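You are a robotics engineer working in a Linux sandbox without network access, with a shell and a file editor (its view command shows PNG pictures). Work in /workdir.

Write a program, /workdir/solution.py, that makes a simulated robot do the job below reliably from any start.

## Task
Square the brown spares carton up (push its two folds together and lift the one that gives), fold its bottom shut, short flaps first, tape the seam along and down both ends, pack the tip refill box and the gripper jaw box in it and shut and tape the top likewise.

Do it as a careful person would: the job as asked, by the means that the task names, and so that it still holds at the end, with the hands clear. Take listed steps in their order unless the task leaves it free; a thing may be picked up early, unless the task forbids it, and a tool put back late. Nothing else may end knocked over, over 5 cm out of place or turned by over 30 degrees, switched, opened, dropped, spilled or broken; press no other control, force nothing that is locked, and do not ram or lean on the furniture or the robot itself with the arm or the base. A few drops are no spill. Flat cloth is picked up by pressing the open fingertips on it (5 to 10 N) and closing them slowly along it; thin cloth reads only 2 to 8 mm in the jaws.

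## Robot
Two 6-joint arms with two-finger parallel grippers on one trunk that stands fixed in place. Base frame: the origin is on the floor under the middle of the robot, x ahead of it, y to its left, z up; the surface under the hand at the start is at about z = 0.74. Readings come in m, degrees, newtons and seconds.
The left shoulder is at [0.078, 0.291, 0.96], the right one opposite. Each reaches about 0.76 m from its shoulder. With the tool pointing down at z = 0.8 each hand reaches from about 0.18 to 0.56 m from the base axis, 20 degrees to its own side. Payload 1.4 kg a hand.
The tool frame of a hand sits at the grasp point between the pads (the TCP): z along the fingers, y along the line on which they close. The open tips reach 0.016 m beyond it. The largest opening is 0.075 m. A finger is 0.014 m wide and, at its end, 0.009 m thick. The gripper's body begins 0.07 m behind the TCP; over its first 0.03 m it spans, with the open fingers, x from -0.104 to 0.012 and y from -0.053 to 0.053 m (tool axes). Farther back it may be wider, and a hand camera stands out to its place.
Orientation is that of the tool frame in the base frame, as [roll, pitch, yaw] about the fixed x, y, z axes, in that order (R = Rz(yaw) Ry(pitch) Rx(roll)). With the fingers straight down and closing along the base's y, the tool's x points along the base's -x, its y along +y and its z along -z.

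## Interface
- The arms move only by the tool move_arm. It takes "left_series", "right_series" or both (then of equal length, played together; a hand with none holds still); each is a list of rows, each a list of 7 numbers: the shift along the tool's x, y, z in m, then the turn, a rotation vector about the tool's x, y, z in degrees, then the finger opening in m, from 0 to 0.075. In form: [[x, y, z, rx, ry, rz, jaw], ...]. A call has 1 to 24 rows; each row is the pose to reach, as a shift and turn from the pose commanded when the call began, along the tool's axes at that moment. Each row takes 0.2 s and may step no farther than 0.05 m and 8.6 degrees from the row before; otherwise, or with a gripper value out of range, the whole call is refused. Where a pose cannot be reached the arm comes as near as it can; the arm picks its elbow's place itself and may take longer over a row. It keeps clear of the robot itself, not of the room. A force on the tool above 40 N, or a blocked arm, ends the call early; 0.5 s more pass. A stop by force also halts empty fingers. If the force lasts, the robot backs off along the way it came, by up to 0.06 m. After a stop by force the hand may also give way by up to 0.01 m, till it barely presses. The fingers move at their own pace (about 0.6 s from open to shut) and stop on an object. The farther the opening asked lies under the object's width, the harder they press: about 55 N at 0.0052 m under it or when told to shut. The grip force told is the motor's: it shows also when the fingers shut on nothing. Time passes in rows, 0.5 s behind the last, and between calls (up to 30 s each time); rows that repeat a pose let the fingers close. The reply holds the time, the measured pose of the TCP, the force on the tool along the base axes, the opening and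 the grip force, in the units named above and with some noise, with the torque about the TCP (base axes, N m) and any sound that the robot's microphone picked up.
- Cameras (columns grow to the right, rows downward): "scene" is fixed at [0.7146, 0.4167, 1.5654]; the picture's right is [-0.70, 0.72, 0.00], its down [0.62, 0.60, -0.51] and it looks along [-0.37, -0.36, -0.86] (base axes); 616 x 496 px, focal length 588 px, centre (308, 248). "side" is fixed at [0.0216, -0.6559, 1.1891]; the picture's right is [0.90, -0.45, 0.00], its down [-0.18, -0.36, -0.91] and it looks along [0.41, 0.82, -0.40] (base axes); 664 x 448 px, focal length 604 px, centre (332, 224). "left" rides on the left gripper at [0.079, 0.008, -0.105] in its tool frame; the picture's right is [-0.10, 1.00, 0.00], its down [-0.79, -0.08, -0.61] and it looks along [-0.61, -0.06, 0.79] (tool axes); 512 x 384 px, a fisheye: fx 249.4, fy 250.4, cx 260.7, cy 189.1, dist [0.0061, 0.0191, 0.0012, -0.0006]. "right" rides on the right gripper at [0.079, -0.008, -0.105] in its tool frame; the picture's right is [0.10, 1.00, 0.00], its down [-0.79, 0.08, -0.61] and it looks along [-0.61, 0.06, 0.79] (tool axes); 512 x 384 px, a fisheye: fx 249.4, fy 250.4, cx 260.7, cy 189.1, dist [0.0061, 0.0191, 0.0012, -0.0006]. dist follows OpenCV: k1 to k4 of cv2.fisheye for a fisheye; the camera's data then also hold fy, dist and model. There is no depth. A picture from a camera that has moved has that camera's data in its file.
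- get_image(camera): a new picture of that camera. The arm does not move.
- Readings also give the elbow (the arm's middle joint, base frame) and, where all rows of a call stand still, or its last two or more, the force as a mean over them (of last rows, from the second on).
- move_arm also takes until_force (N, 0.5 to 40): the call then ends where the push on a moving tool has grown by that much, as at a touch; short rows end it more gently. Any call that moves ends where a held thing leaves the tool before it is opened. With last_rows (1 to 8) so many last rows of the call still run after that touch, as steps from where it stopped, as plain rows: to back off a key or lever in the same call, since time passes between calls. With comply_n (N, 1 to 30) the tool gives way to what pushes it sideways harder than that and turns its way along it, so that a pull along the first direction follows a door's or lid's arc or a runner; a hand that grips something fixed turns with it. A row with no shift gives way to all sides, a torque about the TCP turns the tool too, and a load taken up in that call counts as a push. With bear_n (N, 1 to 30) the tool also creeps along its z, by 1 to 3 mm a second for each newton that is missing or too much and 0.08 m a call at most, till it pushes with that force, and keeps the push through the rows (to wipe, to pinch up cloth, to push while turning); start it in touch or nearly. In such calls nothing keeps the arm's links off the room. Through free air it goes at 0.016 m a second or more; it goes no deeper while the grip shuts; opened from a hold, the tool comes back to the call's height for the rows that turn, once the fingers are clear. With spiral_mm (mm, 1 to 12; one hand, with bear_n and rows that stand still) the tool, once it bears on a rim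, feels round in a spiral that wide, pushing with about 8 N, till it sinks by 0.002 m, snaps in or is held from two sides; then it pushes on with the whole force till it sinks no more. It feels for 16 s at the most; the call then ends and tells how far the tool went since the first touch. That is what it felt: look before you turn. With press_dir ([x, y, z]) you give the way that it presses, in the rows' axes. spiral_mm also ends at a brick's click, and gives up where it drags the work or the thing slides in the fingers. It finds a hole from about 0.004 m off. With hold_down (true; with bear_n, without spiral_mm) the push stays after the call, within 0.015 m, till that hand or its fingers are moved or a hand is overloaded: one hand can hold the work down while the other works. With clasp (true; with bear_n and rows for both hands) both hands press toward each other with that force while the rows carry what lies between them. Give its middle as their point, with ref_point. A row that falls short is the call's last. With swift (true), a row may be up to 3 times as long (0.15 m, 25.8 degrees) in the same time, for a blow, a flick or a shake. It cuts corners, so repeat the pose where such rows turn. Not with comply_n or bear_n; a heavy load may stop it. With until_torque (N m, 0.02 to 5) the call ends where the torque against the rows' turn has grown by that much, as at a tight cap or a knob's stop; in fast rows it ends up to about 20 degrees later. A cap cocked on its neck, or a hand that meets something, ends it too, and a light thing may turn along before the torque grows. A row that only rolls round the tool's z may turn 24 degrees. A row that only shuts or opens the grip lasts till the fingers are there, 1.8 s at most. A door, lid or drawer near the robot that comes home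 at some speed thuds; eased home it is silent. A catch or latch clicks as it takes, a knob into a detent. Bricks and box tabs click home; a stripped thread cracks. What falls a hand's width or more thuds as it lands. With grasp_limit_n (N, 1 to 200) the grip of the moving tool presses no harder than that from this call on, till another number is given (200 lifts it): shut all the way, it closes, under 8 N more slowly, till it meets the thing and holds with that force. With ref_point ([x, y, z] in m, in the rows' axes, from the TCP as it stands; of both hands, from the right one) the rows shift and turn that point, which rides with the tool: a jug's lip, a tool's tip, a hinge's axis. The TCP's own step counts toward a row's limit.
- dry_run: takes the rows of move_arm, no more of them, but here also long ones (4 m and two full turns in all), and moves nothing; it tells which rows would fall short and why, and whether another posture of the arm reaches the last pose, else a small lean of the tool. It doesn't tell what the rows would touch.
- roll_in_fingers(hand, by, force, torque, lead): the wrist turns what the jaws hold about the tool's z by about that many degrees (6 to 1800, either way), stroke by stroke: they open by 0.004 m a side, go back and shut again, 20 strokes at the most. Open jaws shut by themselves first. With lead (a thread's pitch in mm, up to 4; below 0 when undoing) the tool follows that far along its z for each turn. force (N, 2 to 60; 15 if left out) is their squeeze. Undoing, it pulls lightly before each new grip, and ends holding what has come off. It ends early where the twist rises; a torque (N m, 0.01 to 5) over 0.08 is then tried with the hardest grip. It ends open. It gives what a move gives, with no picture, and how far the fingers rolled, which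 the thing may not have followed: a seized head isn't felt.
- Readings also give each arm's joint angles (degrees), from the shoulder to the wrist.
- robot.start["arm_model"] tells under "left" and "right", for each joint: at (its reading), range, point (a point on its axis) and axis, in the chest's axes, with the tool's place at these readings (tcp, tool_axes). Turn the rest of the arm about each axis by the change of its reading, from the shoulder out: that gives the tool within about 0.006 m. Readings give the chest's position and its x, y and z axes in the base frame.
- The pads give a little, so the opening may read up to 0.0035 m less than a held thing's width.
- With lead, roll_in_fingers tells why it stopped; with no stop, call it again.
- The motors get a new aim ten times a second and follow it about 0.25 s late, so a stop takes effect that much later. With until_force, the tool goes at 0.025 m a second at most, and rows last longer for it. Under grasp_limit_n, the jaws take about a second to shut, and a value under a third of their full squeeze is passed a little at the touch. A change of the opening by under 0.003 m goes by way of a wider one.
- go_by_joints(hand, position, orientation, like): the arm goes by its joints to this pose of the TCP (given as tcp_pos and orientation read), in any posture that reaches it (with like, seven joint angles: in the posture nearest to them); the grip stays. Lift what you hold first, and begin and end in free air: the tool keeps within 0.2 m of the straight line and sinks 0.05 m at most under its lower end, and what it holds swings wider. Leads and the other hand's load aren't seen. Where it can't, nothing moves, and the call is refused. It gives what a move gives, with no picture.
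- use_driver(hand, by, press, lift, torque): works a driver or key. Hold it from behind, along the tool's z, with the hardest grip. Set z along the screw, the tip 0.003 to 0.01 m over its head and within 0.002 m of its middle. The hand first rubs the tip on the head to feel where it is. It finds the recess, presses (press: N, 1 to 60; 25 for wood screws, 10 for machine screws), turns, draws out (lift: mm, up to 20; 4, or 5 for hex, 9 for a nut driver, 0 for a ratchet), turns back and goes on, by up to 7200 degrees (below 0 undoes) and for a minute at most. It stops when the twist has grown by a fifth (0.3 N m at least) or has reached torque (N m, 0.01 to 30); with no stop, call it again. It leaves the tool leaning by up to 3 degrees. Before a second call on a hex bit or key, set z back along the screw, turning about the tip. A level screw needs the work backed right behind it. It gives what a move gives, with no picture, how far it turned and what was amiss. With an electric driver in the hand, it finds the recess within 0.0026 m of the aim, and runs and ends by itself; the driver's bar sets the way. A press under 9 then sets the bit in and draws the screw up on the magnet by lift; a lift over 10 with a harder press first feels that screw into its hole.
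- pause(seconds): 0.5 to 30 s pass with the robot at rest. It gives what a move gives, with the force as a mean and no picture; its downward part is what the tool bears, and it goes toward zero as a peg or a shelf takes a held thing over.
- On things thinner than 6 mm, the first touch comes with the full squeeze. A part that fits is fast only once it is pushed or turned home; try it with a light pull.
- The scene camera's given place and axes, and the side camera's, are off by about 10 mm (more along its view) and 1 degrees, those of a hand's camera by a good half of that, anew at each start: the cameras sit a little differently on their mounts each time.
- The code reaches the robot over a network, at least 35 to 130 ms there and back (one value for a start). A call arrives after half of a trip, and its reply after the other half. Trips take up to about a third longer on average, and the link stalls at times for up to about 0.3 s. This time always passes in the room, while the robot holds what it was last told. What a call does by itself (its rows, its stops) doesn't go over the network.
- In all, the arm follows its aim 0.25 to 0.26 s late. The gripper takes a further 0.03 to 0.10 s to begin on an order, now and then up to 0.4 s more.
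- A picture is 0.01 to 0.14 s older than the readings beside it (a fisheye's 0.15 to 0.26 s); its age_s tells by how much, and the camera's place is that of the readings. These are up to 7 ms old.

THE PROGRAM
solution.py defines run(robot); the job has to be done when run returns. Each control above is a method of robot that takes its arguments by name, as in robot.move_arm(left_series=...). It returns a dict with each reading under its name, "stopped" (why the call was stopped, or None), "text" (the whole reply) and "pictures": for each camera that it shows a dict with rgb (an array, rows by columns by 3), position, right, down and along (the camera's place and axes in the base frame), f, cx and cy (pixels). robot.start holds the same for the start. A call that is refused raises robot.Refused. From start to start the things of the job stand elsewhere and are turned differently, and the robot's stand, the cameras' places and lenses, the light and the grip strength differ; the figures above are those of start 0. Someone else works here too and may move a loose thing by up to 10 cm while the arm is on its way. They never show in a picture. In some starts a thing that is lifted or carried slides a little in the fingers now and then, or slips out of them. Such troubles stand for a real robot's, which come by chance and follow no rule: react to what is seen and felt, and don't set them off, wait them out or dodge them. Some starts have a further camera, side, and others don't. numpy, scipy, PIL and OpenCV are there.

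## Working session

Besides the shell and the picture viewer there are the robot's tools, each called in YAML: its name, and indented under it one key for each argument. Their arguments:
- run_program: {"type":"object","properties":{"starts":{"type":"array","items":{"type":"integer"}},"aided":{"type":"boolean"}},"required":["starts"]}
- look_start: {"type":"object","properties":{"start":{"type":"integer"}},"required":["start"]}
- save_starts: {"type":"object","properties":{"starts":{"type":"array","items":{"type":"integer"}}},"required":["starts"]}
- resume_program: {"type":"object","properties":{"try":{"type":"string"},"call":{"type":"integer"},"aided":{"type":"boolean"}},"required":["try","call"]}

Start 0 reads:
t: 0.0
left_tcp_pos: [0.2867, 0.1696, 1.0036]
left_orientation: [-179.2, 0.0, 179.7]
left_ft_force: [0.5, -0.1, 0.2]
left_moment: [0.0, 0.01, 0.02]
left_grip_width: 0.0751
left_finger_force: 0.0
left_joint angles: [25.4, 6.1, 0.0, 92.8, 80.7, 89.3, 25.1]
left_elbow: [0.1037, 0.278, 1.2222]
right_tcp_pos: [0.32, -0.0878, 0.9519]
right_orientation: [179.2, 0.0, -179.4]
right_ft_force: [0.3, 0.9, -0.4]
right_moment: [-0.02, 0.01, 0.01]
right_grip_width: 0.0753
right_finger_force: 0.0
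right_joint angles: [34.7, 21.6, 0.0, 85.2, 72.7, 89.4, 34.1]
right_elbow: [0.1563, -0.2307, 1.2041]
chest position: [0.0001, -0.0, 0.9601]
chest axes: [[1.0, 0.0, 0.0], [0.0, 1.0, 0.0], [0.0, 0.0, 1.0]]
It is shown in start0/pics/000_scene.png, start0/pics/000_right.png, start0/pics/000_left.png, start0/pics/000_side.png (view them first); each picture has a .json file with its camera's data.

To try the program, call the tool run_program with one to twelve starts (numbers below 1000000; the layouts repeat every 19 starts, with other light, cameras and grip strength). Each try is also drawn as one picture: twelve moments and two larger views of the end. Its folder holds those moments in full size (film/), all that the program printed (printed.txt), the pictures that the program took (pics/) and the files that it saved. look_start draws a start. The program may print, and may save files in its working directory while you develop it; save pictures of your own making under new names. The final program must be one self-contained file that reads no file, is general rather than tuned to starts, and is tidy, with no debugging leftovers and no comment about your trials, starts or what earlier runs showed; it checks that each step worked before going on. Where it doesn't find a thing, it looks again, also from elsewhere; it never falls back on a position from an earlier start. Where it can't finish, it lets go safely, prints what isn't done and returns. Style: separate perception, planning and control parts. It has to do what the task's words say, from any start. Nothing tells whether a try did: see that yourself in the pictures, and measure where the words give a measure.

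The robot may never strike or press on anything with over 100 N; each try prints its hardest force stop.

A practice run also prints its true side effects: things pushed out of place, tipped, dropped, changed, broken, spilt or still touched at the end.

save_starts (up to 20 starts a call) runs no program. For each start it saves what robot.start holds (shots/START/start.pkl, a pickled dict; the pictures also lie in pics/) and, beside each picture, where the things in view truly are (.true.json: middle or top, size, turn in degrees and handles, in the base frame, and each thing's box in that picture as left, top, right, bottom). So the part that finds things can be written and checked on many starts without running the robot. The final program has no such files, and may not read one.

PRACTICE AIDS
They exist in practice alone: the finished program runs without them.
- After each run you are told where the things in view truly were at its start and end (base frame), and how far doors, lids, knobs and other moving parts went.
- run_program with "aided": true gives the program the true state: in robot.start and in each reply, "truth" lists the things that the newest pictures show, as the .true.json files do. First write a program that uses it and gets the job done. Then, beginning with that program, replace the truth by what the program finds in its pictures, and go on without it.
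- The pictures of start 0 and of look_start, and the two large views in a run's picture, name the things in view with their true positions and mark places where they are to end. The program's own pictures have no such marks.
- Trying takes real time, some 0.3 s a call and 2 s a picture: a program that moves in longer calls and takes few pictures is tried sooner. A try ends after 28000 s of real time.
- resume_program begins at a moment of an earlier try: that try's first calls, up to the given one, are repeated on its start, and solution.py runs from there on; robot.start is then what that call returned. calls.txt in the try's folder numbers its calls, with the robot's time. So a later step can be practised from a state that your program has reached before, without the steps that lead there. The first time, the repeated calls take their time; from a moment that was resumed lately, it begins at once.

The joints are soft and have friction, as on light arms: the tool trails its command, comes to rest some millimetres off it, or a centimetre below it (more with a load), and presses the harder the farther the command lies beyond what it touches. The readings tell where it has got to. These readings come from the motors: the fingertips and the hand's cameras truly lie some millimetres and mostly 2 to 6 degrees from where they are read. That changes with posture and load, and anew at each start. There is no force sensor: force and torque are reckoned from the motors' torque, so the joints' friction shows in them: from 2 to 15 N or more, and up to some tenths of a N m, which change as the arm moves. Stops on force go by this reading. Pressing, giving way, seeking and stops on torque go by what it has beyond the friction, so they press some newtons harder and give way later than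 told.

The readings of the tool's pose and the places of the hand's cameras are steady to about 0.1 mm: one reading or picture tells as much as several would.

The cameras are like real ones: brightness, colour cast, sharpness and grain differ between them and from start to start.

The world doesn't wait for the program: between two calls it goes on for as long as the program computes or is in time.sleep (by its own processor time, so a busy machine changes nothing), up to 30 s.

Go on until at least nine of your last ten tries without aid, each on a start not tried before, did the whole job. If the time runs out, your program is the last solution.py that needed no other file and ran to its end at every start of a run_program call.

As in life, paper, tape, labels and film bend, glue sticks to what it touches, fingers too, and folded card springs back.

```bash
cd /workdir; ls -laR . | head -50; for f in start0/pics/*.json; do echo $f; cat $f; echo; done; nproc; free -g; python3 -V; pip list 2>/dev/null
```

```text
.:
total 16
drwxr-xr-x  4 agent agent 4096 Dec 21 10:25 .
drwxr-xr-x 22 root  root  4096 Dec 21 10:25 ..
drwxr-xr-x  2 agent agent 4096 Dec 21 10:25 pics
drwxr-xr-x  3 agent agent 4096 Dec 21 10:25 start0

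./pics:
total 8
drwxr-xr-x 2 agent agent 4096 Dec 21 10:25 .
drwxr-xr-x 4 agent agent 4096 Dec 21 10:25 ..

./start0:
total 12
drwxr-xr-x 3 agent agent 4096 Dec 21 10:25 .
drwxr-xr-x 4 agent agent 4096 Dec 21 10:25 ..
drwxr-xr-x 2 agent agent 4096 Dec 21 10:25 pics

./start0/pics:
total 1384
drwxr-xr-x 2 agent agent   4096 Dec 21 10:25 .
drwxr-xr-x 3 agent agent   4096 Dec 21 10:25 ..
-rw-r--r-- 1 agent agent    274 Jan  1  1970 000_left.json
-rw-r--r-- 1 agent agent 272183 Jan  1  1970 000_left.png
-rw-r--r-- 1 agent agent    273 Jan  1  1970 000_right.json
-rw-r--r-- 1 agent agent 262092 Jan  1  1970 000_right.png
-rw-r--r-- 1 agent agent    194 Jan  1  1970 000_scene.json
-rw-r--r-- 1 agent agent 437147 Jan  1  1970 000_scene.png
-rw-r--r-- 1 agent agent    197 Jan  1  1970 000_side.json
-rw-r--r-- 1 agent agent 416297 Jan  1  1970 000_side.png
start0/pics/000_left.json
{"position": [0.2074, 0.1786, 1.1089], "right": [0.1013, 0.9948, -0.0138], "down": [0.7873, -0.0717, 0.6124], "along": [0.6081, -0.073, -0.7904], "f": 249.4, "cx": 260.7, "cy": 189.1, "fy": 250.4, "dist": [0.0061, 0.0191, 0.0012, -0.0006], "model": "fisheye", "age_s": 0.17}
start0/pics/000_right.json
{"position": [0.2404, -0.0973, 1.0566], "right": [-0.1091, 0.9939, 0.0136], "down": [0.7864, 0.078, 0.6128], "along": [0.608, 0.0775, -0.7901], "f": 249.4, "cx": 260.7, "cy": 189.1, "fy": 250.4, "dist": [0.0061, 0.0191, 0.0012, -0.0006], "model": "fisheye", "age_s": 0.209}
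start0/pics/000_scene.json
{"position": [0.7146, 0.4167, 1.5654], "right": [-0.6983, 0.7158, 0.0], "down": [0.6151, 0.6, -0.5115], "along": [-0.3661, -0.3572, -0.8593], "f": 588.0, "cx": 308.0, "cy": 248.0, "age_s": 0.12}
start0/pics/000_side.json
{"position": [0.0216, -0.6559, 1.1891], "right": [0.895, -0.446, 0.0], "down": [-0.1803, -0.3618, -0.9146], "along": [0.4079, 0.8186, -0.4043], "f": 603.8, "cx": 332.0, "cy": 224.0, "age_s": 0.103}
2
               total        used        free      shared  buff/cache   available
Mem:               3           0           3           0           0           3
Swap:              0           0           0
Python 3.13.15
```

View /workdir/start0/pics/000_scene.png

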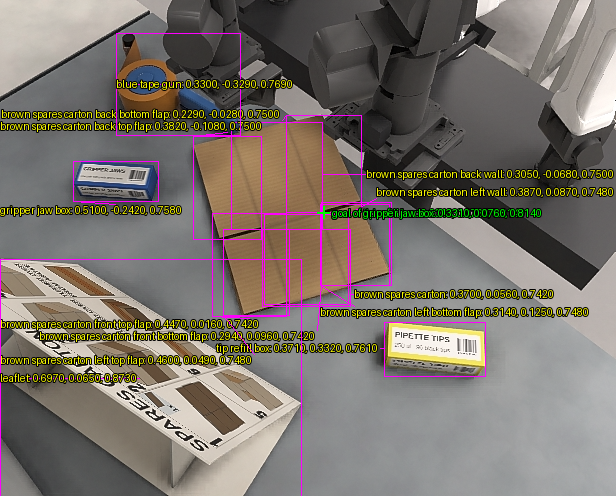

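View /workdir/start0/pics/000_side.png

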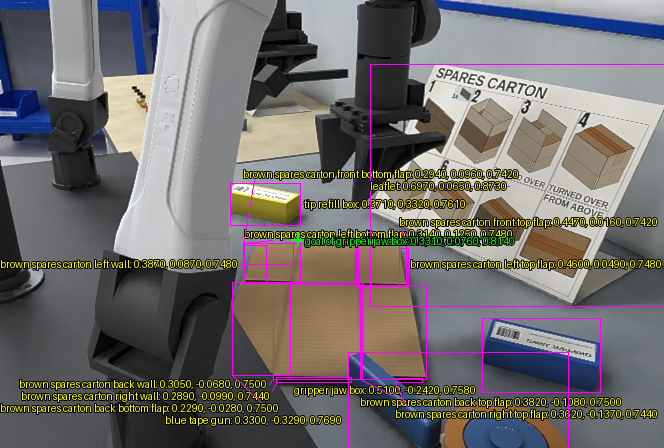

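View /workdir/start0/pics/000_left.png

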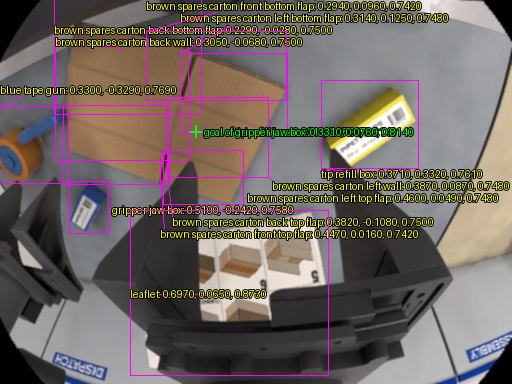

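View /workdir/start0/pics/000_right.png

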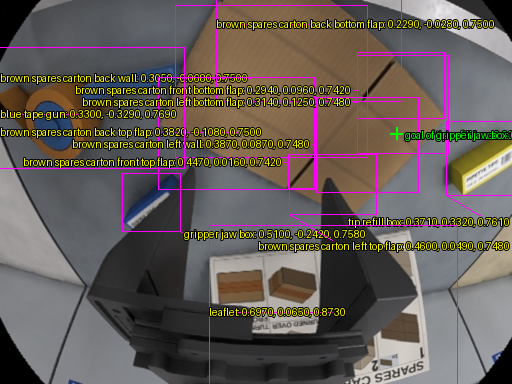

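save_starts:
  starts: [0,1,2,3,4,5,6,7,8,9,10,11,12,13,14,15,16,17,18]

```text
shots/0: start.pkl, pics/000_scene.true.json, pics/000_right.true.json, pics/000_left.true.json, pics/000_side.true.json
shots/1: start.pkl, pics/000_scene.true.json, pics/000_right.true.json, pics/000_left.true.json, pics/000_side.true.json
shots/2: start.pkl, pics/000_scene.true.json, pics/000_right.true.json, pics/000_left.true.json, pics/000_side.true.json
shots/3: start.pkl, pics/000_scene.true.json, pics/000_right.true.json, pics/000_left.true.json, pics/000_side.true.json
shots/4: start.pkl, pics/000_scene.true.json, pics/000_right.true.json, pics/000_left.true.json, pics/000_side.true.json
shots/5: start.pkl, pics/000_scene.true.json, pics/000_right.true.json, pics/000_left.true.json, pics/000_side.true.json
shots/6: start.pkl, pics/000_scene.true.json, pics/000_right.true.json, pics/000_left.true.json, pics/000_side.true.json
shots/7: start.pkl, pics/000_scene.true.json, pics/000_right.true.json, pics/000_left.true.json, pics/000_side.true.json
shots/8: start.pkl, pics/000_scene.true.json, pics/000_right.true.json, pics/000_left.true.json, pics/000_side.true.json
shots/9: start.pkl, pics/000_scene.true.json, pics/000_right.true.json, pics/000_left.true.json, pics/000_side.true.json
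shots/10: start.pkl, pics/000_scene.true.json, pics/000_right.true.json, pics/000_left.true.json, pics/000_side.true.json
shots/11: start.pkl, pics/000_scene.true.json, pics/000_right.true.json, pics/000_left.true.json, pics/000_side.true.json
shots/12: start.pkl, pics/000_scene.true.json, pics/000_right.true.json, pics/000_left.true.json, pics/000_side.true.json
shots/13: start.pkl, pics/000_scene.true.json, pics/000_right.true.json, pics/000_left.true.json, pics/000_side.true.json
shots/14: start.pkl, pics/000_scene.true.json, pics/000_right.true.json, pics/000_left.true.json, pics/000_side.true.json
shots/15: start.pkl, pics/000_scene.true.json, pics/000_right.true.json, pics/000_left.true.json, pics/000_side.true.json
shots/16: start.pkl, pics/000_scene.true.json, pics/000_right.true.json, pics/000_left.true.json, pics/000_side.true.json
shots/17: start.pkl, pics/000_scene.true.json, pics/000_right.true.json, pics/000_left.true.json, pics/000_side.true.json
shots/18: start.pkl, pics/000_scene.true.json, pics/000_right.true.json, pics/000_left.true.json, pics/000_side.true.json
```

```bash
cd /workdir; ls shots/0 shots/0/pics shots/1/pics; python3 -c "
import json,pickle
d=json.load(open('shots/0/pics/000_scene.true.json'))
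print(type(d))
for x in (d if isinstance(d,list) else d.items()): print(x)
s=pickle.load(open('shots/0/start.pkl','rb'))
for k,v in s.items():
    if k=='pictures':
        for c,p in v.items(): print(c,{a:(b if a!='rgb' else b.shape) for a,b in p.items()})
    else: print(k,':',v)
"; python3 -c "import numpy,scipy,cv2,PIL;print(numpy.__version__,scipy.__version__,cv2.__version__,PIL.__version__)"; python3 -c "import matplotlib" ; python3 -c "import mujoco"; which gcc g++ cc
```

```text
shots/0:
pics
start.pkl

shots/0/pics:
000_left.json
000_left.png
000_left.true.json
000_right.json
000_right.png
000_right.true.json
000_scene.json
000_scene.png
000_scene.true.json
000_side.json
000_side.png
000_side.true.json

shots/1/pics:
000_left.json
000_left.png
000_left.true.json
000_right.json
000_right.png
000_right.true.json
000_scene.json
000_scene.png
000_scene.true.json
000_side.json
000_side.png
000_side.true.json
<class 'dict'>
('time_s', 0.0)
('things', [{'name': 'brown spares carton', 'centre': [0.37, 0.056, 0.742], 'size': [0.21, 0.101, 0.004], 'yaw': -118.0, 'tilt': 0, 'foot_top_z': [0.74, 0.744], 'box': [262, 229, 350, 306]}, {'name': 'tip refill box', 'centre': [0.371, 0.332, 0.761], 'size': [0.135, 0.052, 0.042], 'yaw': 128.0, 'tilt': 0, 'foot_top_z': [0.74, 0.782], 'box': [384, 322, 485, 376]}, {'name': 'brown spares carton inside', 'top': [0.331, 0.076, 0.814], 'size': [0.198, 0.128], 'yaw': -118.0}, {'name': 'gripper jaw box', 'centre': [0.51, -0.242, 0.758], 'size': [0.125, 0.05, 0.036], 'yaw': 130.0, 'tilt': 0, 'foot_top_z': [0.74, 0.776], 'box': [73, 161, 158, 201]}, {'name': 'brown spares carton back wall', 'centre': [0.305, -0.068, 0.75], 'moves': 'turns', 'axis': [-0.89, 0.46, 0.0], 'pivot': [0.257, -0.161, 0.748], 'now': 178.0, 'shut_open': [90.0, 0.0],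 'box': [231, 122, 322, 229]}, {'name': 'brown spares carton right wall', 'centre': [0.289, -0.099, 0.744], 'moves': 'turns', 'axis': [-0.89, 0.46, 0.0], 'pivot': [0.322, -0.037, 0.743], 'now': 2.0, 'shut_open': [90.0, 0.0]}, {'name': 'brown spares carton back top flap', 'centre': [0.382, -0.108, 0.75], 'handles': [[0.406, -0.121, 0.75]], 'moves': 'turns', 'axis': [0.46, 0.89, 0.0], 'pivot': [0.35, -0.092, 0.75], 'now': 0.0, 'shut_open': [90.0, 0.0], 'box': [193, 136, 261, 239]}, {'name': 'brown spares carton right top flap', 'centre': [0.362, -0.137, 0.744], 'handles': [[0.386, -0.15, 0.744]], 'moves': 'turns', 'axis': [-0.46, -0.89, 0.03], 'pivot': [0.331, -0.121, 0.744], 'now': -0.0, 'shut_open': [90.0, 0.0]}, {'name': 'brown spares carton back bottom flap', 'centre': [0.229, -0.028, 0.75], 'handles': [[0.189, -0.045, 0.75]], 'moves': 'turns', 'axis': [-0.46, -0.89, 0.0], 'pivot': [0.261, -0.045, 0.75], 'now': 0.0, 'shut_open': [90.0, 0.0], 'box': [286, 115, 361, 212]}, {'name': 'brown spares carton left bottom flap', 'centre': [0.314, 0.125, 0.748], 'handles': [[0.279, 0.118, 0.749]], 'moves': 'turns', 'axis': [-0.46, -0.89, 0.03], 'pivot': [0.345, 0.109, 0.748], 'now': 0.0, 'shut_open': [90.0, 0.0], 'box': [320, 204, 389, 285]}, {'name': 'brown spares carton front top flap', 'centre': [0.447, 0.016, 0.742], 'handles': [[0.471, 0.003, 0.742]], 'moves': 'turns', 'axis': [-0.46, -0.89, 0.0], 'pivot': [0.415, 0.032, 0.742], 'now': 0.0, 'shut_open': [90.0, 0.0], 'box': [212, 213, 286, 316]}, {'name': 'brown spares carton front bottom flap', 'centre': [0.294, 0.096, 0.742], 'handles': [[0.286, 0.139, 0.742]], 'moves': 'turns', 'axis': [0.46, 0.89, 0.0], 'pivot': [0.326, 0.079, 0.742], 'now': 0.0, 'shut_open': [90.0, 0.0], 'box': [321, 202, 391, 285]}, {'name': 'brown spares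 carton left wall', 'centre': [0.387, 0.087, 0.748], 'moves': 'turns', 'axis': [-0.89, 0.46, 0.0], 'pivot': [0.354, 0.025, 0.749], 'now': 2.0, 'shut_open': [90.0, 0.0], 'box': [264, 214, 348, 304]}, {'name': 'brown spares carton left top flap', 'centre': [0.46, 0.049, 0.748], 'handles': [[0.484, 0.036, 0.748]], 'moves': 'turns', 'axis': [0.46, 0.89, -0.03], 'pivot': [0.428, 0.065, 0.748], 'now': 0.0, 'shut_open': [90.0, 0.0], 'box': [223, 229, 289, 315]}, {'name': 'blue tape gun', 'centre': [0.33, -0.329, 0.769], 'size': [0.307, 0.125, 0.058], 'yaw': -82.0, 'tilt': 0, 'foot_top_z': [0.74, 0.798], 'handles': [[0.3, -0.239, 0.769]], 'box': [116, 33, 240, 135]}, {'name': 'leaflet', 'centre': [0.697, 0.065, 0.873], 'size': [0.42, 0.193, 0.265], 'yaw': -77.0, 'tilt': 0, 'foot_top_z': [0.74, 1.005], 'box': [0, 259, 301, 496]}])
stopped : None
text : t: 0.0
left_tcp_pos: [0.2867, 0.1696, 1.0036]
left_orientation: [-179.2, 0.0, 179.7]
left_ft_force: [0.5, -0.1, 0.2]
left_moment: [0.0, 0.01, 0.02]
left_grip_width: 0.0751
left_finger_force: 0.0
left_joint angles: [25.4, 6.1, 0.0, 92.8, 80.7, 89.3, 25.1]
left_elbow: [0.1037, 0.278, 1.2222]
right_tcp_pos: [0.32, -0.0878, 0.9519]
right_orientation: [179.2, 0.0, -179.4]
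right_ft_force: [0.3, 0.9, -0.4]
right_moment: [-0.02, 0.01, 0.01]
right_grip_width: 0.0753
right_finger_force: 0.0
right_joint angles: [34.7, 21.6, 0.0, 85.2, 72.7, 89.4, 34.1]
right_elbow: [0.1563, -0.2307, 1.2041]
chest position: [0.0001, -0.0, 0.9601]
chest axes: [[1.0, 0.0, 0.0], [0.0, 1.0, 0.0], [0.0, 0.0, 1.0]]
t : 0.0
left_tcp_pos : [0.2867, 0.1696, 1.0036]
left_orientation : [-179.2, 0.0, 179.7]
left_ft_force : [0.5, -0.1, 0.2]
left_moment : [0.0, 0.01, 0.02]
left_grip_width : 0.0751
left_finger_force : 0.0
left_joint angles : [25.4, 6.1, 0.0, 92.8, 80.7, 89.3, 25.1]
left_elbow : [0.1037, 0.278, 1.2222]
right_tcp_pos : [0.32, -0.0878, 0.9519]
right_orientation : [179.2, 0.0, -179.4]
right_ft_force : [0.3, 0.9, -0.4]
right_moment : [-0.02, 0.01, 0.01]
right_grip_width : 0.0753
right_finger_force : 0.0
right_joint angles : [34.7, 21.6, 0.0, 85.2, 72.7, 89.4, 34.1]
right_elbow : [0.1563, -0.2307, 1.2041]
chest position : [0.0001, -0.0, 0.9601]
chest axes : [[1.0, 0.0, 0.0], [0.0, 1.0, 0.0], [0.0, 0.0, 1.0]]
scene {'position': array([0.7146, 0.4167, 1.5654]), 'right': array([-0.6983,  0.7158,  0.    ]), 'down': array([ 0.6151,  0.6   , -0.5115]), 'along': array([-0.3661, -0.3572, -0.8593]), 'f': 588.0, 'cx': 308.0, 'cy': 248.0, 'age_s': 0.12, 'rgb': (496, 616, 3)}
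right {'position': array([ 0.2404, -0.0973,  1.0566]), 'right': array([-0.1091,  0.9939,  0.0136]), 'down': array([0.7864, 0.078 , 0.6128]), 'along': array([ 0.608 ,  0.0775, -0.7901]), 'f': 249.4, 'cx': 260.7, 'cy': 189.1, 'fy': 250.4, 'dist': array([ 0.0061,  0.0191,  0.0012, -0.0006]), 'model': 'fisheye', 'age_s': 0.209, 'rgb': (384, 512, 3)}
left {'position': array([0.2074, 0.1786, 1.1089]), 'right': array([ 0.1013,  0.9948, -0.0138]), 'down': array([ 0.7873, -0.0717,  0.6124]), 'along': array([ 0.6081, -0.073 , -0.7904]), 'f': 249.4, 'cx': 260.7, 'cy': 189.1, 'fy': 250.4, 'dist': array([ 0.0061,  0.0191,  0.0012, -0.0006]), 'model': 'fisheye', 'age_s': 0.17, 'rgb': (384, 512, 3)}
side {'position': array([ 0.0216, -0.6559,  1.1891]), 'right': array([ 0.895, -0.446,  0.   ]), 'down': array([-0.1803, -0.3618, -0.9146]), 'along': array([ 0.4079,  0.8186, -0.4043]), 'f': 603.8, 'cx': 332.0, 'cy': 224.0, 'age_s': 0.103, 'rgb': (448, 664, 3)}
arm_model : {'left': {'at': [25.36, 6.08, 0.0, 92.84, 80.73, 89.27, 25.11], 'range': [[-148.0, 173.0], [-88.0, 118.0], [0.0, 0.0], [2.0, 175.0], [-88.0, 88.0], [2.0, 178.0], [-118.0, 118.0]], 'point': [[0.06, 0.3, -0.0409], [0.0781, 0.2914, 0.0], [0.0781, 0.2914, 0.0], [0.1033, 0.2794, 0.2625], [0.3305, 0.1718, 0.2838], [0.3666, 0.1547, 0.21], [0.3309, 0.1711, 0.1745]], 'axis': [[0.0, 0.0, -1.0], [0.4283, 0.9036, 0.0], [0.0, 0.0, 0.0], [0.4283, 0.9036, 0.0], [0.4283, 0.9036, 0.0], [0.9036, -0.4283, 0.0061], [0.0, 0.0141, 0.9999]], 'slides': [False, False, False, False, False, False, False], 'tcp': [0.2869, 0.1695, 0.0435], 'tool_axes': [[-1.0, 0.0045, -0.0001], [0.0045, 0.9999, -0.0141], [0.0, -0.0141, -0.9999]]}, 'right': {'at': [34.71, 21.62, 0.0, 85.17, 72.74, 89.38, 34.08], 'range': [[-148.0, 173.0], [-88.0, 118.0], [0.0, 0.0], [2.0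, 175.0], [-88.0, 88.0], [2.0, 178.0], [-118.0, 118.0]], 'point': [[0.06, -0.3, -0.0409], [0.0764, -0.2886, 0.0], [0.0764, -0.2886, 0.0], [0.1564, -0.2332, 0.2454], [0.3634, -0.0897, 0.2321], [0.3964, -0.0669, 0.1584], [0.364, -0.0889, 0.1228]], 'axis': [[0.0, 0.0, 1.0], [-0.5695, 0.822, 0.0], [0.0, 0.0, 0.0], [-0.5695, 0.822, 0.0], [-0.5695, 0.822, 0.0], [-0.822, -0.5695, -0.0081], [0.0005, 0.0135, -0.9999]], 'slides': [False, False, False, False, False, False, False], 'tcp': [0.32, -0.0877, -0.0082], 'tool_axes': [[-0.9999, -0.0111, -0.0006], [-0.0112, 0.9998, 0.0135], [0.0005, 0.0135, -0.9999]]}}
2.3.5 1.16.1 4.12.0 12.3.0Traceback (most recent call last):
  File "<string>", line 1, in <module>
    import matplotlib
ModuleNotFoundError: No module named 'matplotlib'
which: no gcc in (/usr/local/sbin:/usr/local/bin:/usr/sbin:/usr/bin:/sbin:/bin)
which: no g++ in (/usr/local/sbin:/usr/local/bin:/usr/sbin:/usr/bin:/sbin:/bin)
which: no cc in (/usr/local/sbin:/usr/local/bin:/usr/sbin:/usr/bin:/sbin:/bin)
```

```bash
cd /workdir; mkdir -p tmp; python3 -c "
import json,pickle,os
import numpy as np
from PIL import Image, ImageDraw
ims=[]
for i in range(19):
    s=pickle.load(open(f'shots/{i}/start.pkl','rb'))
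    th={}
    for c in s['pictures']:
        for t in json.load(open(f'shots/{i}/pics/000_{c}.true.json'))['things']: th[t['name']]=t
    def f(n):
        t=th.get(n)
        return f\"{t['centre']} {t['yaw']:.0f} {t['size']}\" if t else None
    print(i,'side' in s['pictures'],s['pictures']['scene']['position'],s['pictures']['scene']['rgb'].shape,s['chest position'], [n for n in th if not n.startswith('brown') and n not in('tip refill box','gripper jaw box','blue tape gun','leaflet')])
    print('   C',f('brown spares carton'),th['brown spares carton inside']['top'],th['brown spares carton inside']['size'],'G',f('blue tape gun'))
    print('   T',f('tip refill box'),'J',f('gripper jaw box'),'L',f('leaflet'))
    im=Image.fromarray(s['pictures']['scene']['rgb']).resize((400,320)); ImageDraw.Draw(im).text((5,5),str(i),fill='red'); ims.append(im)
W=Image.new('RGB',(2000,1280))
for i,im in enumerate(ims): W.paste(im,((i%5)*400,(i//5)*320))
W.save('tmp/all.png')
"
```

```text
0 True [0.7146 0.4167 1.5654] (496, 616, 3) [0.0001, -0.0, 0.9601] []
   C [0.37, 0.056, 0.742] -118 [0.21, 0.101, 0.004] [0.331, 0.076, 0.814] [0.198, 0.128] G [0.33, -0.329, 0.769] -82 [0.307, 0.125, 0.058]
   T [0.371, 0.332, 0.761] 128 [0.135, 0.052, 0.042] J [0.51, -0.242, 0.758] 130 [0.125, 0.05, 0.036] L [0.697, 0.065, 0.873] -77 [0.42, 0.193, 0.265]
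1 True [0.7737 0.6472 1.5123] (496, 616, 3) [-0.0001, 0.0001, 0.96] []
   C [0.455, 0.088, 0.742] -106 [0.21, 0.101, 0.004] [0.412, 0.1, 0.813] [0.198, 0.128] G [0.38, -0.329, 0.769] -82 [0.307, 0.125, 0.058]
   T [0.516, 0.347, 0.761] 1 [0.135, 0.052, 0.042] J [0.578, -0.242, 0.758] -132 [0.125, 0.05, 0.036] L None
2 True [-0.1294  0.4321  1.565 ] (496, 616, 3) [-0.0, -0.0001, 0.9599] ['plunger', 'drive bar']
   C [0.39, -0.05, 0.742] -90 [0.21, 0.101, 0.004] [0.345, -0.05, 0.813] [0.198, 0.128] G [0.33, -0.479, 0.769] -82 [0.307, 0.125, 0.058]
   T [0.485, 0.206, 0.761] -52 [0.135, 0.052, 0.042] J [0.536, -0.48, 0.758] -148 [0.125, 0.05, 0.036] L None
3 True [-0.0356 -0.4377  1.5736] (496, 616, 3) [0.0001, 0.0, 0.96] []
   C [0.419, 0.138, 0.742] -124 [0.21, 0.101, 0.004] [0.383, 0.163, 0.813] [0.198, 0.128] G [0.33, -0.279, 0.769] -82 [0.307, 0.125, 0.058]
   T [0.438, 0.363, 0.761] 97 [0.135, 0.052, 0.042] J [0.518, -0.272, 0.758] 24 [0.125, 0.05, 0.036] L None
4 True [-0.2153 -0.7502  1.7904] (496, 616, 3) [-0.0, -0.0001, 0.96] []
   C [0.352, 0.111, 0.742] -77 [0.21, 0.101, 0.004] [0.308, 0.101, 0.813] [0.198, 0.128] G [0.28, -0.279, 0.769] -82 [0.307, 0.125, 0.058]
   T [0.56, 0.33, 0.761] -103 [0.135, 0.052, 0.042] J [0.529, -0.304, 0.758] 68 [0.125, 0.05, 0.036] L None
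5 True [ 0.0962 -1.0328  1.5311] (496, 616, 3) [-0.0, -0.0001, 0.96] ['plunger']
   C [0.302, 0.032, 0.742] -68 [0.21, 0.101, 0.004] [0.26, 0.015, 0.813] [0.198, 0.128] G None
   T [0.41, 0.257, 0.761] -146 [0.135, 0.052, 0.042] J [0.416, -0.334, 0.758] -77 [0.125, 0.05, 0.036] L None
6 True [-0.304  -0.6377  1.8216] (496, 616, 3) [-0.0, 0.0001, 0.9598] []
   C [0.315, 0.13, 0.742] -102 [0.21, 0.101, 0.004] [0.272, 0.139, 0.813] [0.198, 0.128] G [0.28, -0.279, 0.769] -82 [0.307, 0.125, 0.058]
   T [0.46, 0.464, 0.761] -58 [0.135, 0.052, 0.042] J [0.447, -0.165, 0.758] 159 [0.125, 0.05, 0.036] L None
7 True [ 0.2246 -0.4844  1.613 ] (496, 616, 3) [0.0001, -0.0001, 0.9599] []
   C [0.396, 0.151, 0.742] -95 [0.21, 0.101, 0.004] [0.352, 0.155, 0.813] [0.198, 0.128] G [0.28, -0.279, 0.769] -82 [0.307, 0.125, 0.058]
   T [0.388, 0.368, 0.761] 81 [0.135, 0.052, 0.042] J [0.451, -0.188, 0.758] -69 [0.125, 0.05, 0.036] L [0.669, 0.179, 0.873] -80 [0.42, 0.193, 0.265]
8 True [0.5456 0.7486 1.5442] (496, 616, 3) [0.0, 0.0001, 0.9599] ['plunger', 'drive bar', 'plate rest', 'clamp plate']
   C [0.428, -0.026, 0.742] -57 [0.21, 0.101, 0.004] [0.39, -0.05, 0.813] [0.198, 0.128] G [0.38, -0.429, 0.769] -82 [0.307, 0.125, 0.058]
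   T [0.516, 0.189, 0.761] -163 [0.135, 0.052, 0.042] J [0.71, -0.278, 0.758] -119 [0.125, 0.05, 0.036] L None
9 True [0.5754 0.8148 1.3663] (496, 616, 3) [0.0, 0.0002, 0.9598] []
   C [0.377, 0.124, 0.742] -63 [0.21, 0.101, 0.004] [0.337, 0.103, 0.813] [0.198, 0.128] G [0.28, -0.329, 0.769] -82 [0.307, 0.125, 0.058]
   T [0.427, 0.354, 0.761] -7 [0.135, 0.052, 0.042] J [0.452, -0.199, 0.758] 6 [0.125, 0.05, 0.036] L None
10 True [0.6228 0.5455 1.4731] (496, 616, 3) [0.0, 0.0003, 0.9601] []
   C [0.363, -0.002, 0.742] -59 [0.21, 0.101, 0.004] [0.325, -0.025, 0.813] [0.198, 0.128] G [0.33, -0.379, 0.769] -82 [0.307, 0.125, 0.058]
   T [0.391, 0.257, 0.761] -16 [0.135, 0.052, 0.042] J [0.579, -0.369, 0.758] -167 [0.125, 0.05, 0.036] L None
11 True [ 0.077  -0.422   1.6743] (496, 616, 3) [0.0, 0.0001, 0.96] []
   C None [0.409, 0.081, 0.813] [0.198, 0.128] G [0.33, -0.379, 0.769] -82 [0.307, 0.125, 0.058]
   T [0.516, 0.3, 0.761] -117 [0.135, 0.052, 0.042] J [0.582, -0.341, 0.758] 148 [0.125, 0.05, 0.036] L None
12 True [-0.2659 -1.0977  2.015 ] (496, 616, 3) [0.0001, 0.0002, 0.9601] []
   C [0.374, 0.122, 0.742] -86 [0.21, 0.101, 0.004] [0.33, 0.119, 0.813] [0.198, 0.128] G [0.28, -0.329, 0.769] -82 [0.307, 0.125, 0.058]
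   T [0.488, 0.367, 0.761] -111 [0.135, 0.052, 0.042] J [0.467, -0.25, 0.758] 139 [0.125, 0.05, 0.036] L None
13 True [ 0.4523 -0.5573  1.6446] (496, 616, 3) [0.0001, 0.0, 0.9601] []
   C [0.38, 0.008, 0.742] -101 [0.21, 0.101, 0.004] [0.336, 0.016, 0.813] [0.198, 0.128] G [0.28, -0.429, 0.769] -82 [0.307, 0.125, 0.058]
   T [0.41, 0.324, 0.761] -34 [0.135, 0.052, 0.042] J [0.485, -0.34, 0.758] 105 [0.125, 0.05, 0.036] L [0.676, -0.084, 0.873] -97 [0.42, 0.193, 0.265]
14 True [ 0.0649 -0.3948  1.6079] (496, 616, 3) [-0.0002, -0.0, 0.9601] []
   C [0.472, 0.131, 0.742] -85 [0.21, 0.101, 0.004] [0.427, 0.127, 0.813] [0.198, 0.128] G [0.33, -0.279, 0.769] -82 [0.307, 0.125, 0.058]
   T [0.474, 0.351, 0.761] -91 [0.135, 0.052, 0.042] J [0.618, -0.192, 0.758] -130 [0.125, 0.05, 0.036] L [0.713, 0.104, 0.873] -91 [0.42, 0.193, 0.265]
15 True [0.5522 0.9375 1.8322] (496, 616, 3) [-0.0001, 0.0001, 0.9598] ['plunger', 'clamp plate', 'drive bar', 'plate rest', 'plunger block']
   C [0.402, 0.006, 0.742] -119 [0.21, 0.101, 0.004] [0.363, 0.028, 0.813] [0.198, 0.128] G [0.28, -0.429, 0.769] -82 [0.307, 0.125, 0.058]
   T [0.595, 0.313, 0.761] 46 [0.135, 0.052, 0.042] J [0.467, -0.464, 0.758] -60 [0.125, 0.05, 0.036] L None
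16 True [0.1896 0.7664 1.9315] (496, 616, 3) [0.0001, 0.0, 0.9601] []
   C [0.405, 0.023, 0.742] -82 [0.21, 0.101, 0.004] [0.361, 0.017, 0.814] [0.198, 0.128] G [0.38, -0.379, 0.769] -82 [0.307, 0.125, 0.058]
   T [0.435, 0.225, 0.761] 155 [0.135, 0.052, 0.042] J [0.622, -0.292, 0.758] 169 [0.125, 0.05, 0.036] L None
17 True [ 0.7432 -0.6409  1.4635] (496, 616, 3) [0.0, 0.0002, 0.96] []
   C [0.353, 0.042, 0.742] -84 [0.21, 0.101, 0.004] [0.309, 0.037, 0.813] [0.198, 0.128] G [0.33, -0.379, 0.769] -82 [0.307, 0.125, 0.058]
   T [0.336, 0.296, 0.761] -126 [0.135, 0.052, 0.042] J [0.613, -0.287, 0.758] -9 [0.125, 0.05, 0.036] L [0.665, 0.021, 0.873] -91 [0.42, 0.193, 0.265]
18 True [ 0.4911 -0.6961  1.5189] (496, 616, 3) [-0.0001, -0.0002, 0.96] []
   C [0.398, -0.006, 0.742] -100 [0.21, 0.101, 0.004] [0.354, 0.002, 0.814] [0.198, 0.128] G [0.33, -0.329, 0.769] -82 [0.307, 0.125, 0.058]
   T [0.478, 0.353, 0.761] 61 [0.135, 0.052, 0.042] J [0.51, -0.376, 0.758] -88 [0.125, 0.05, 0.036] L None
```

View /workdir/tmp/all.png

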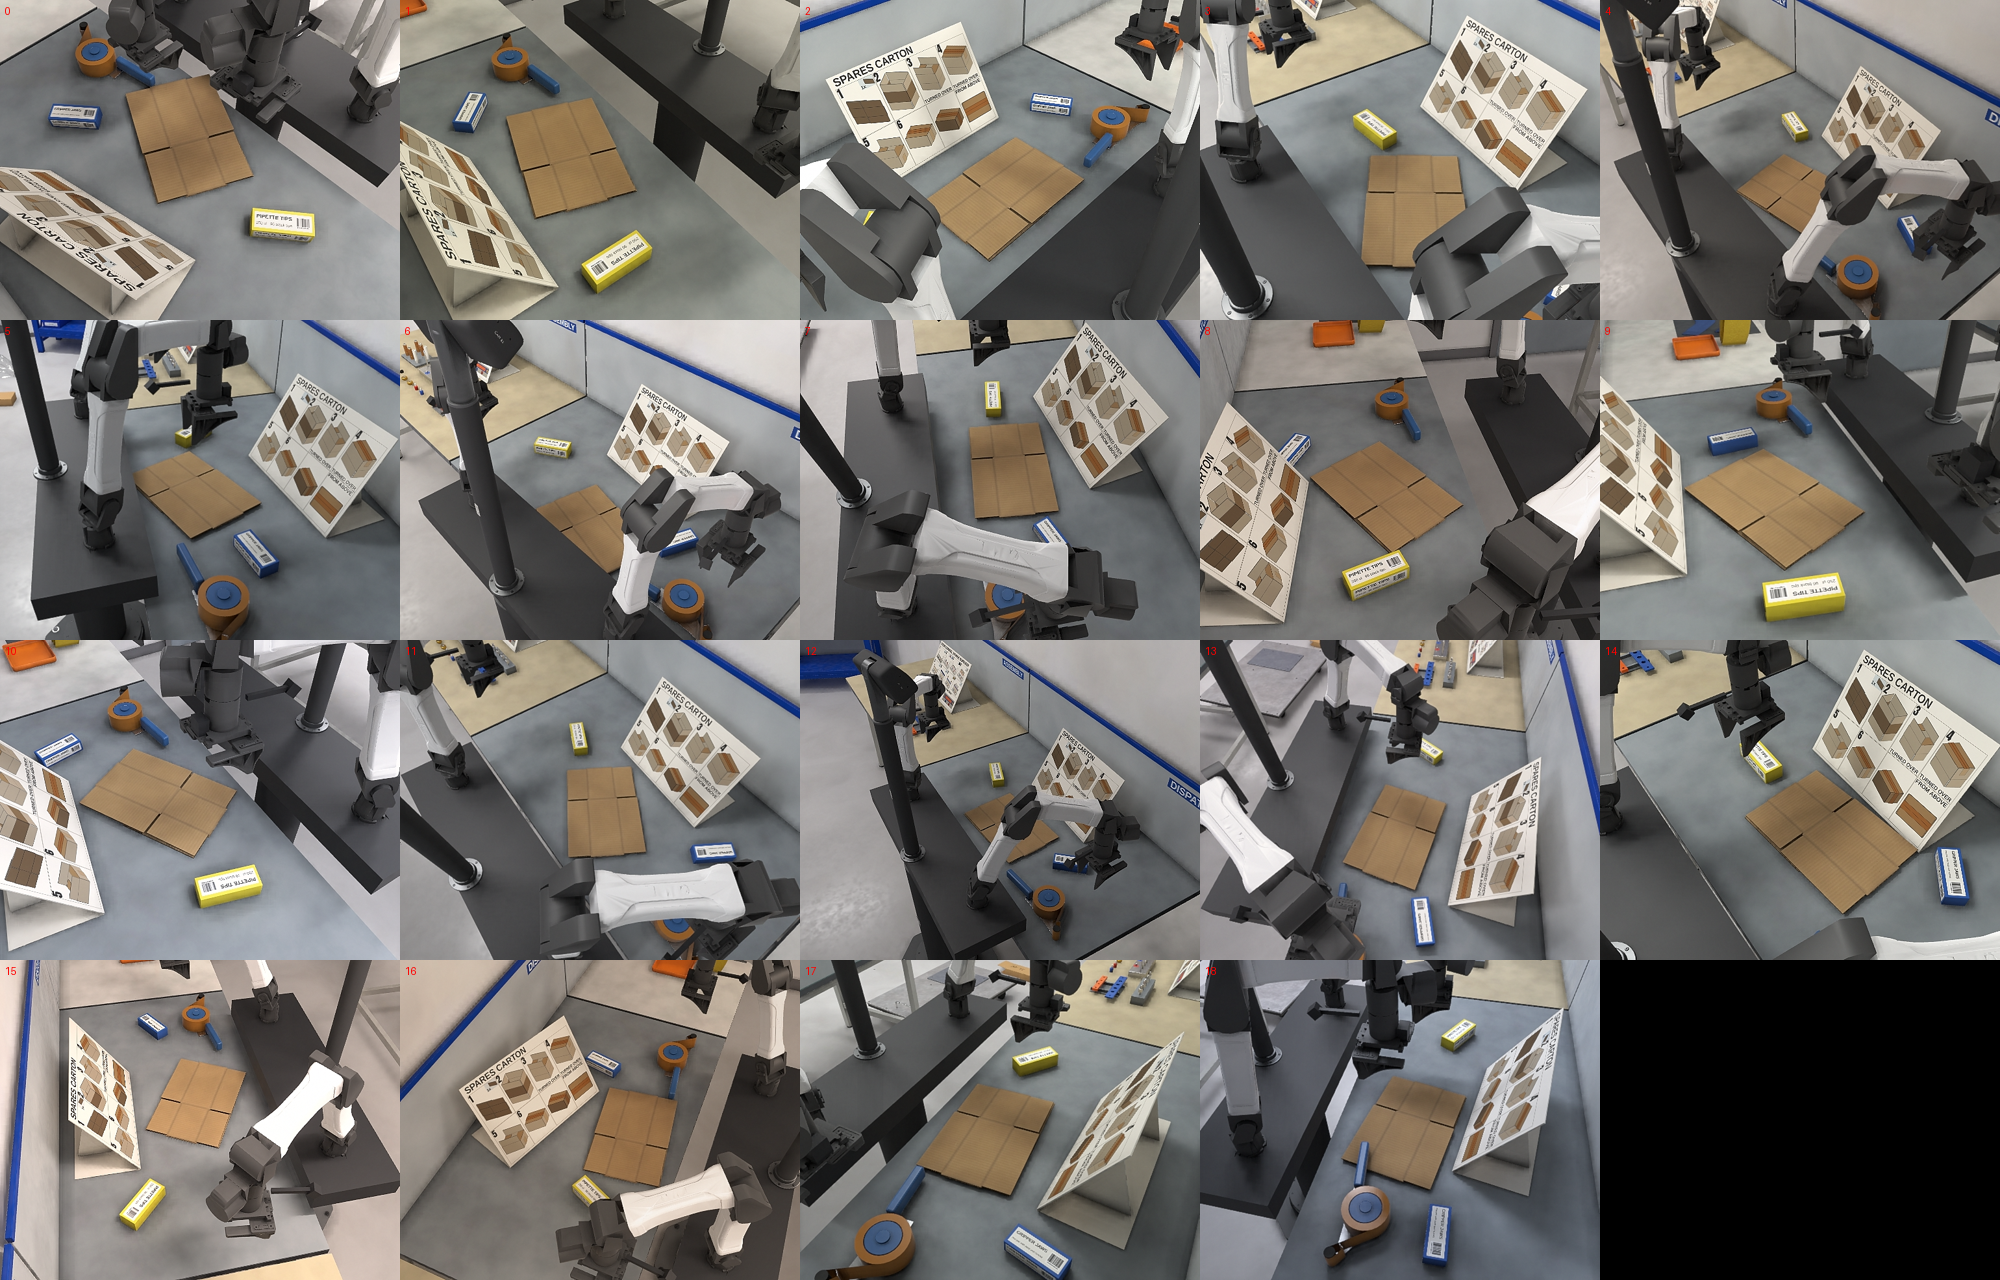

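```bash
cd /workdir; cat > util.py <<'E'
import pickle,json,numpy as np,cv2
from PIL import Image, ImageDraw
def load(i): return pickle.load(open(f'/workdir/shots/{i}/start.pkl','rb'))
def truth(i):
    s=load(i); th={}
    for c in s['pictures']:
        for t in json.load(open(f'/workdir/shots/{i}/pics/000_{c}.true.json'))['things']: th[t['name']]=t
    return th
def sheet(ims,path,cols=3,size=None):
    ims=[Image.open(i).convert('RGB') if isinstance(i,str) else (Image.fromarray(i) if isinstance(i,np.ndarray) else i) for i in ims]
    if size: ims=[i.resize(size,Image.LANCZOS) for i in ims]
    w=max(i.width for i in ims);h=max(i.height for i in ims)
    W=Image.new('RGB',(w*cols,h*((len(ims)+cols-1)//cols)))
    for k,i in enumerate(ims): W.paste(i,((k%cols)*w,(k//cols)*h))
    W.save(path)
E
python3 -c "
from util import *
a=Image.fromarray(load(2)['pictures']['scene']['rgb']).crop((20,20,330,300)).resize((930,840),Image.LANCZOS)
b=Image.fromarray(load(14)['pictures']['scene']['rgb']).crop((300,0,616,320)).resize((830,840),Image.LANCZOS)
sheet([a,b],'tmp/a.png',2)
ims=[]
for i in range(19):
    s=load(i)
    for c in s['pictures']:
        for t in json.load(open(f'/workdir/shots/{i}/pics/000_{c}.true.json'))['things']:
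            if t['name']=='blue tape gun' and 'box' in t:
                l,tp,r,bt=t['box']; 
                H,W=s['pictures'][c]['rgb'].shape[:2]
                if l>0 and tp>0 and r<W and bt<H and max(r-l,bt-tp)>130:
                    m=max(r-l,bt-tp)//2+5;cx=(l+r)//2;cy=(tp+bt)//2
                    im=Image.fromarray(s['pictures'][c]['rgb']).crop((cx-m,cy-m,cx+m,cy+m)).resize((400,400),Image.LANCZOS); ImageDraw.Draw(im).text((5,5),f'{i} {c} {m}',fill='red'); ims.append((m,im))
ims.sort(key=lambda x:-x[0]); print(len(ims))
sheet([i[1] for i in ims[:12]],'tmp/b.png',4)
"
```

```text
15
```

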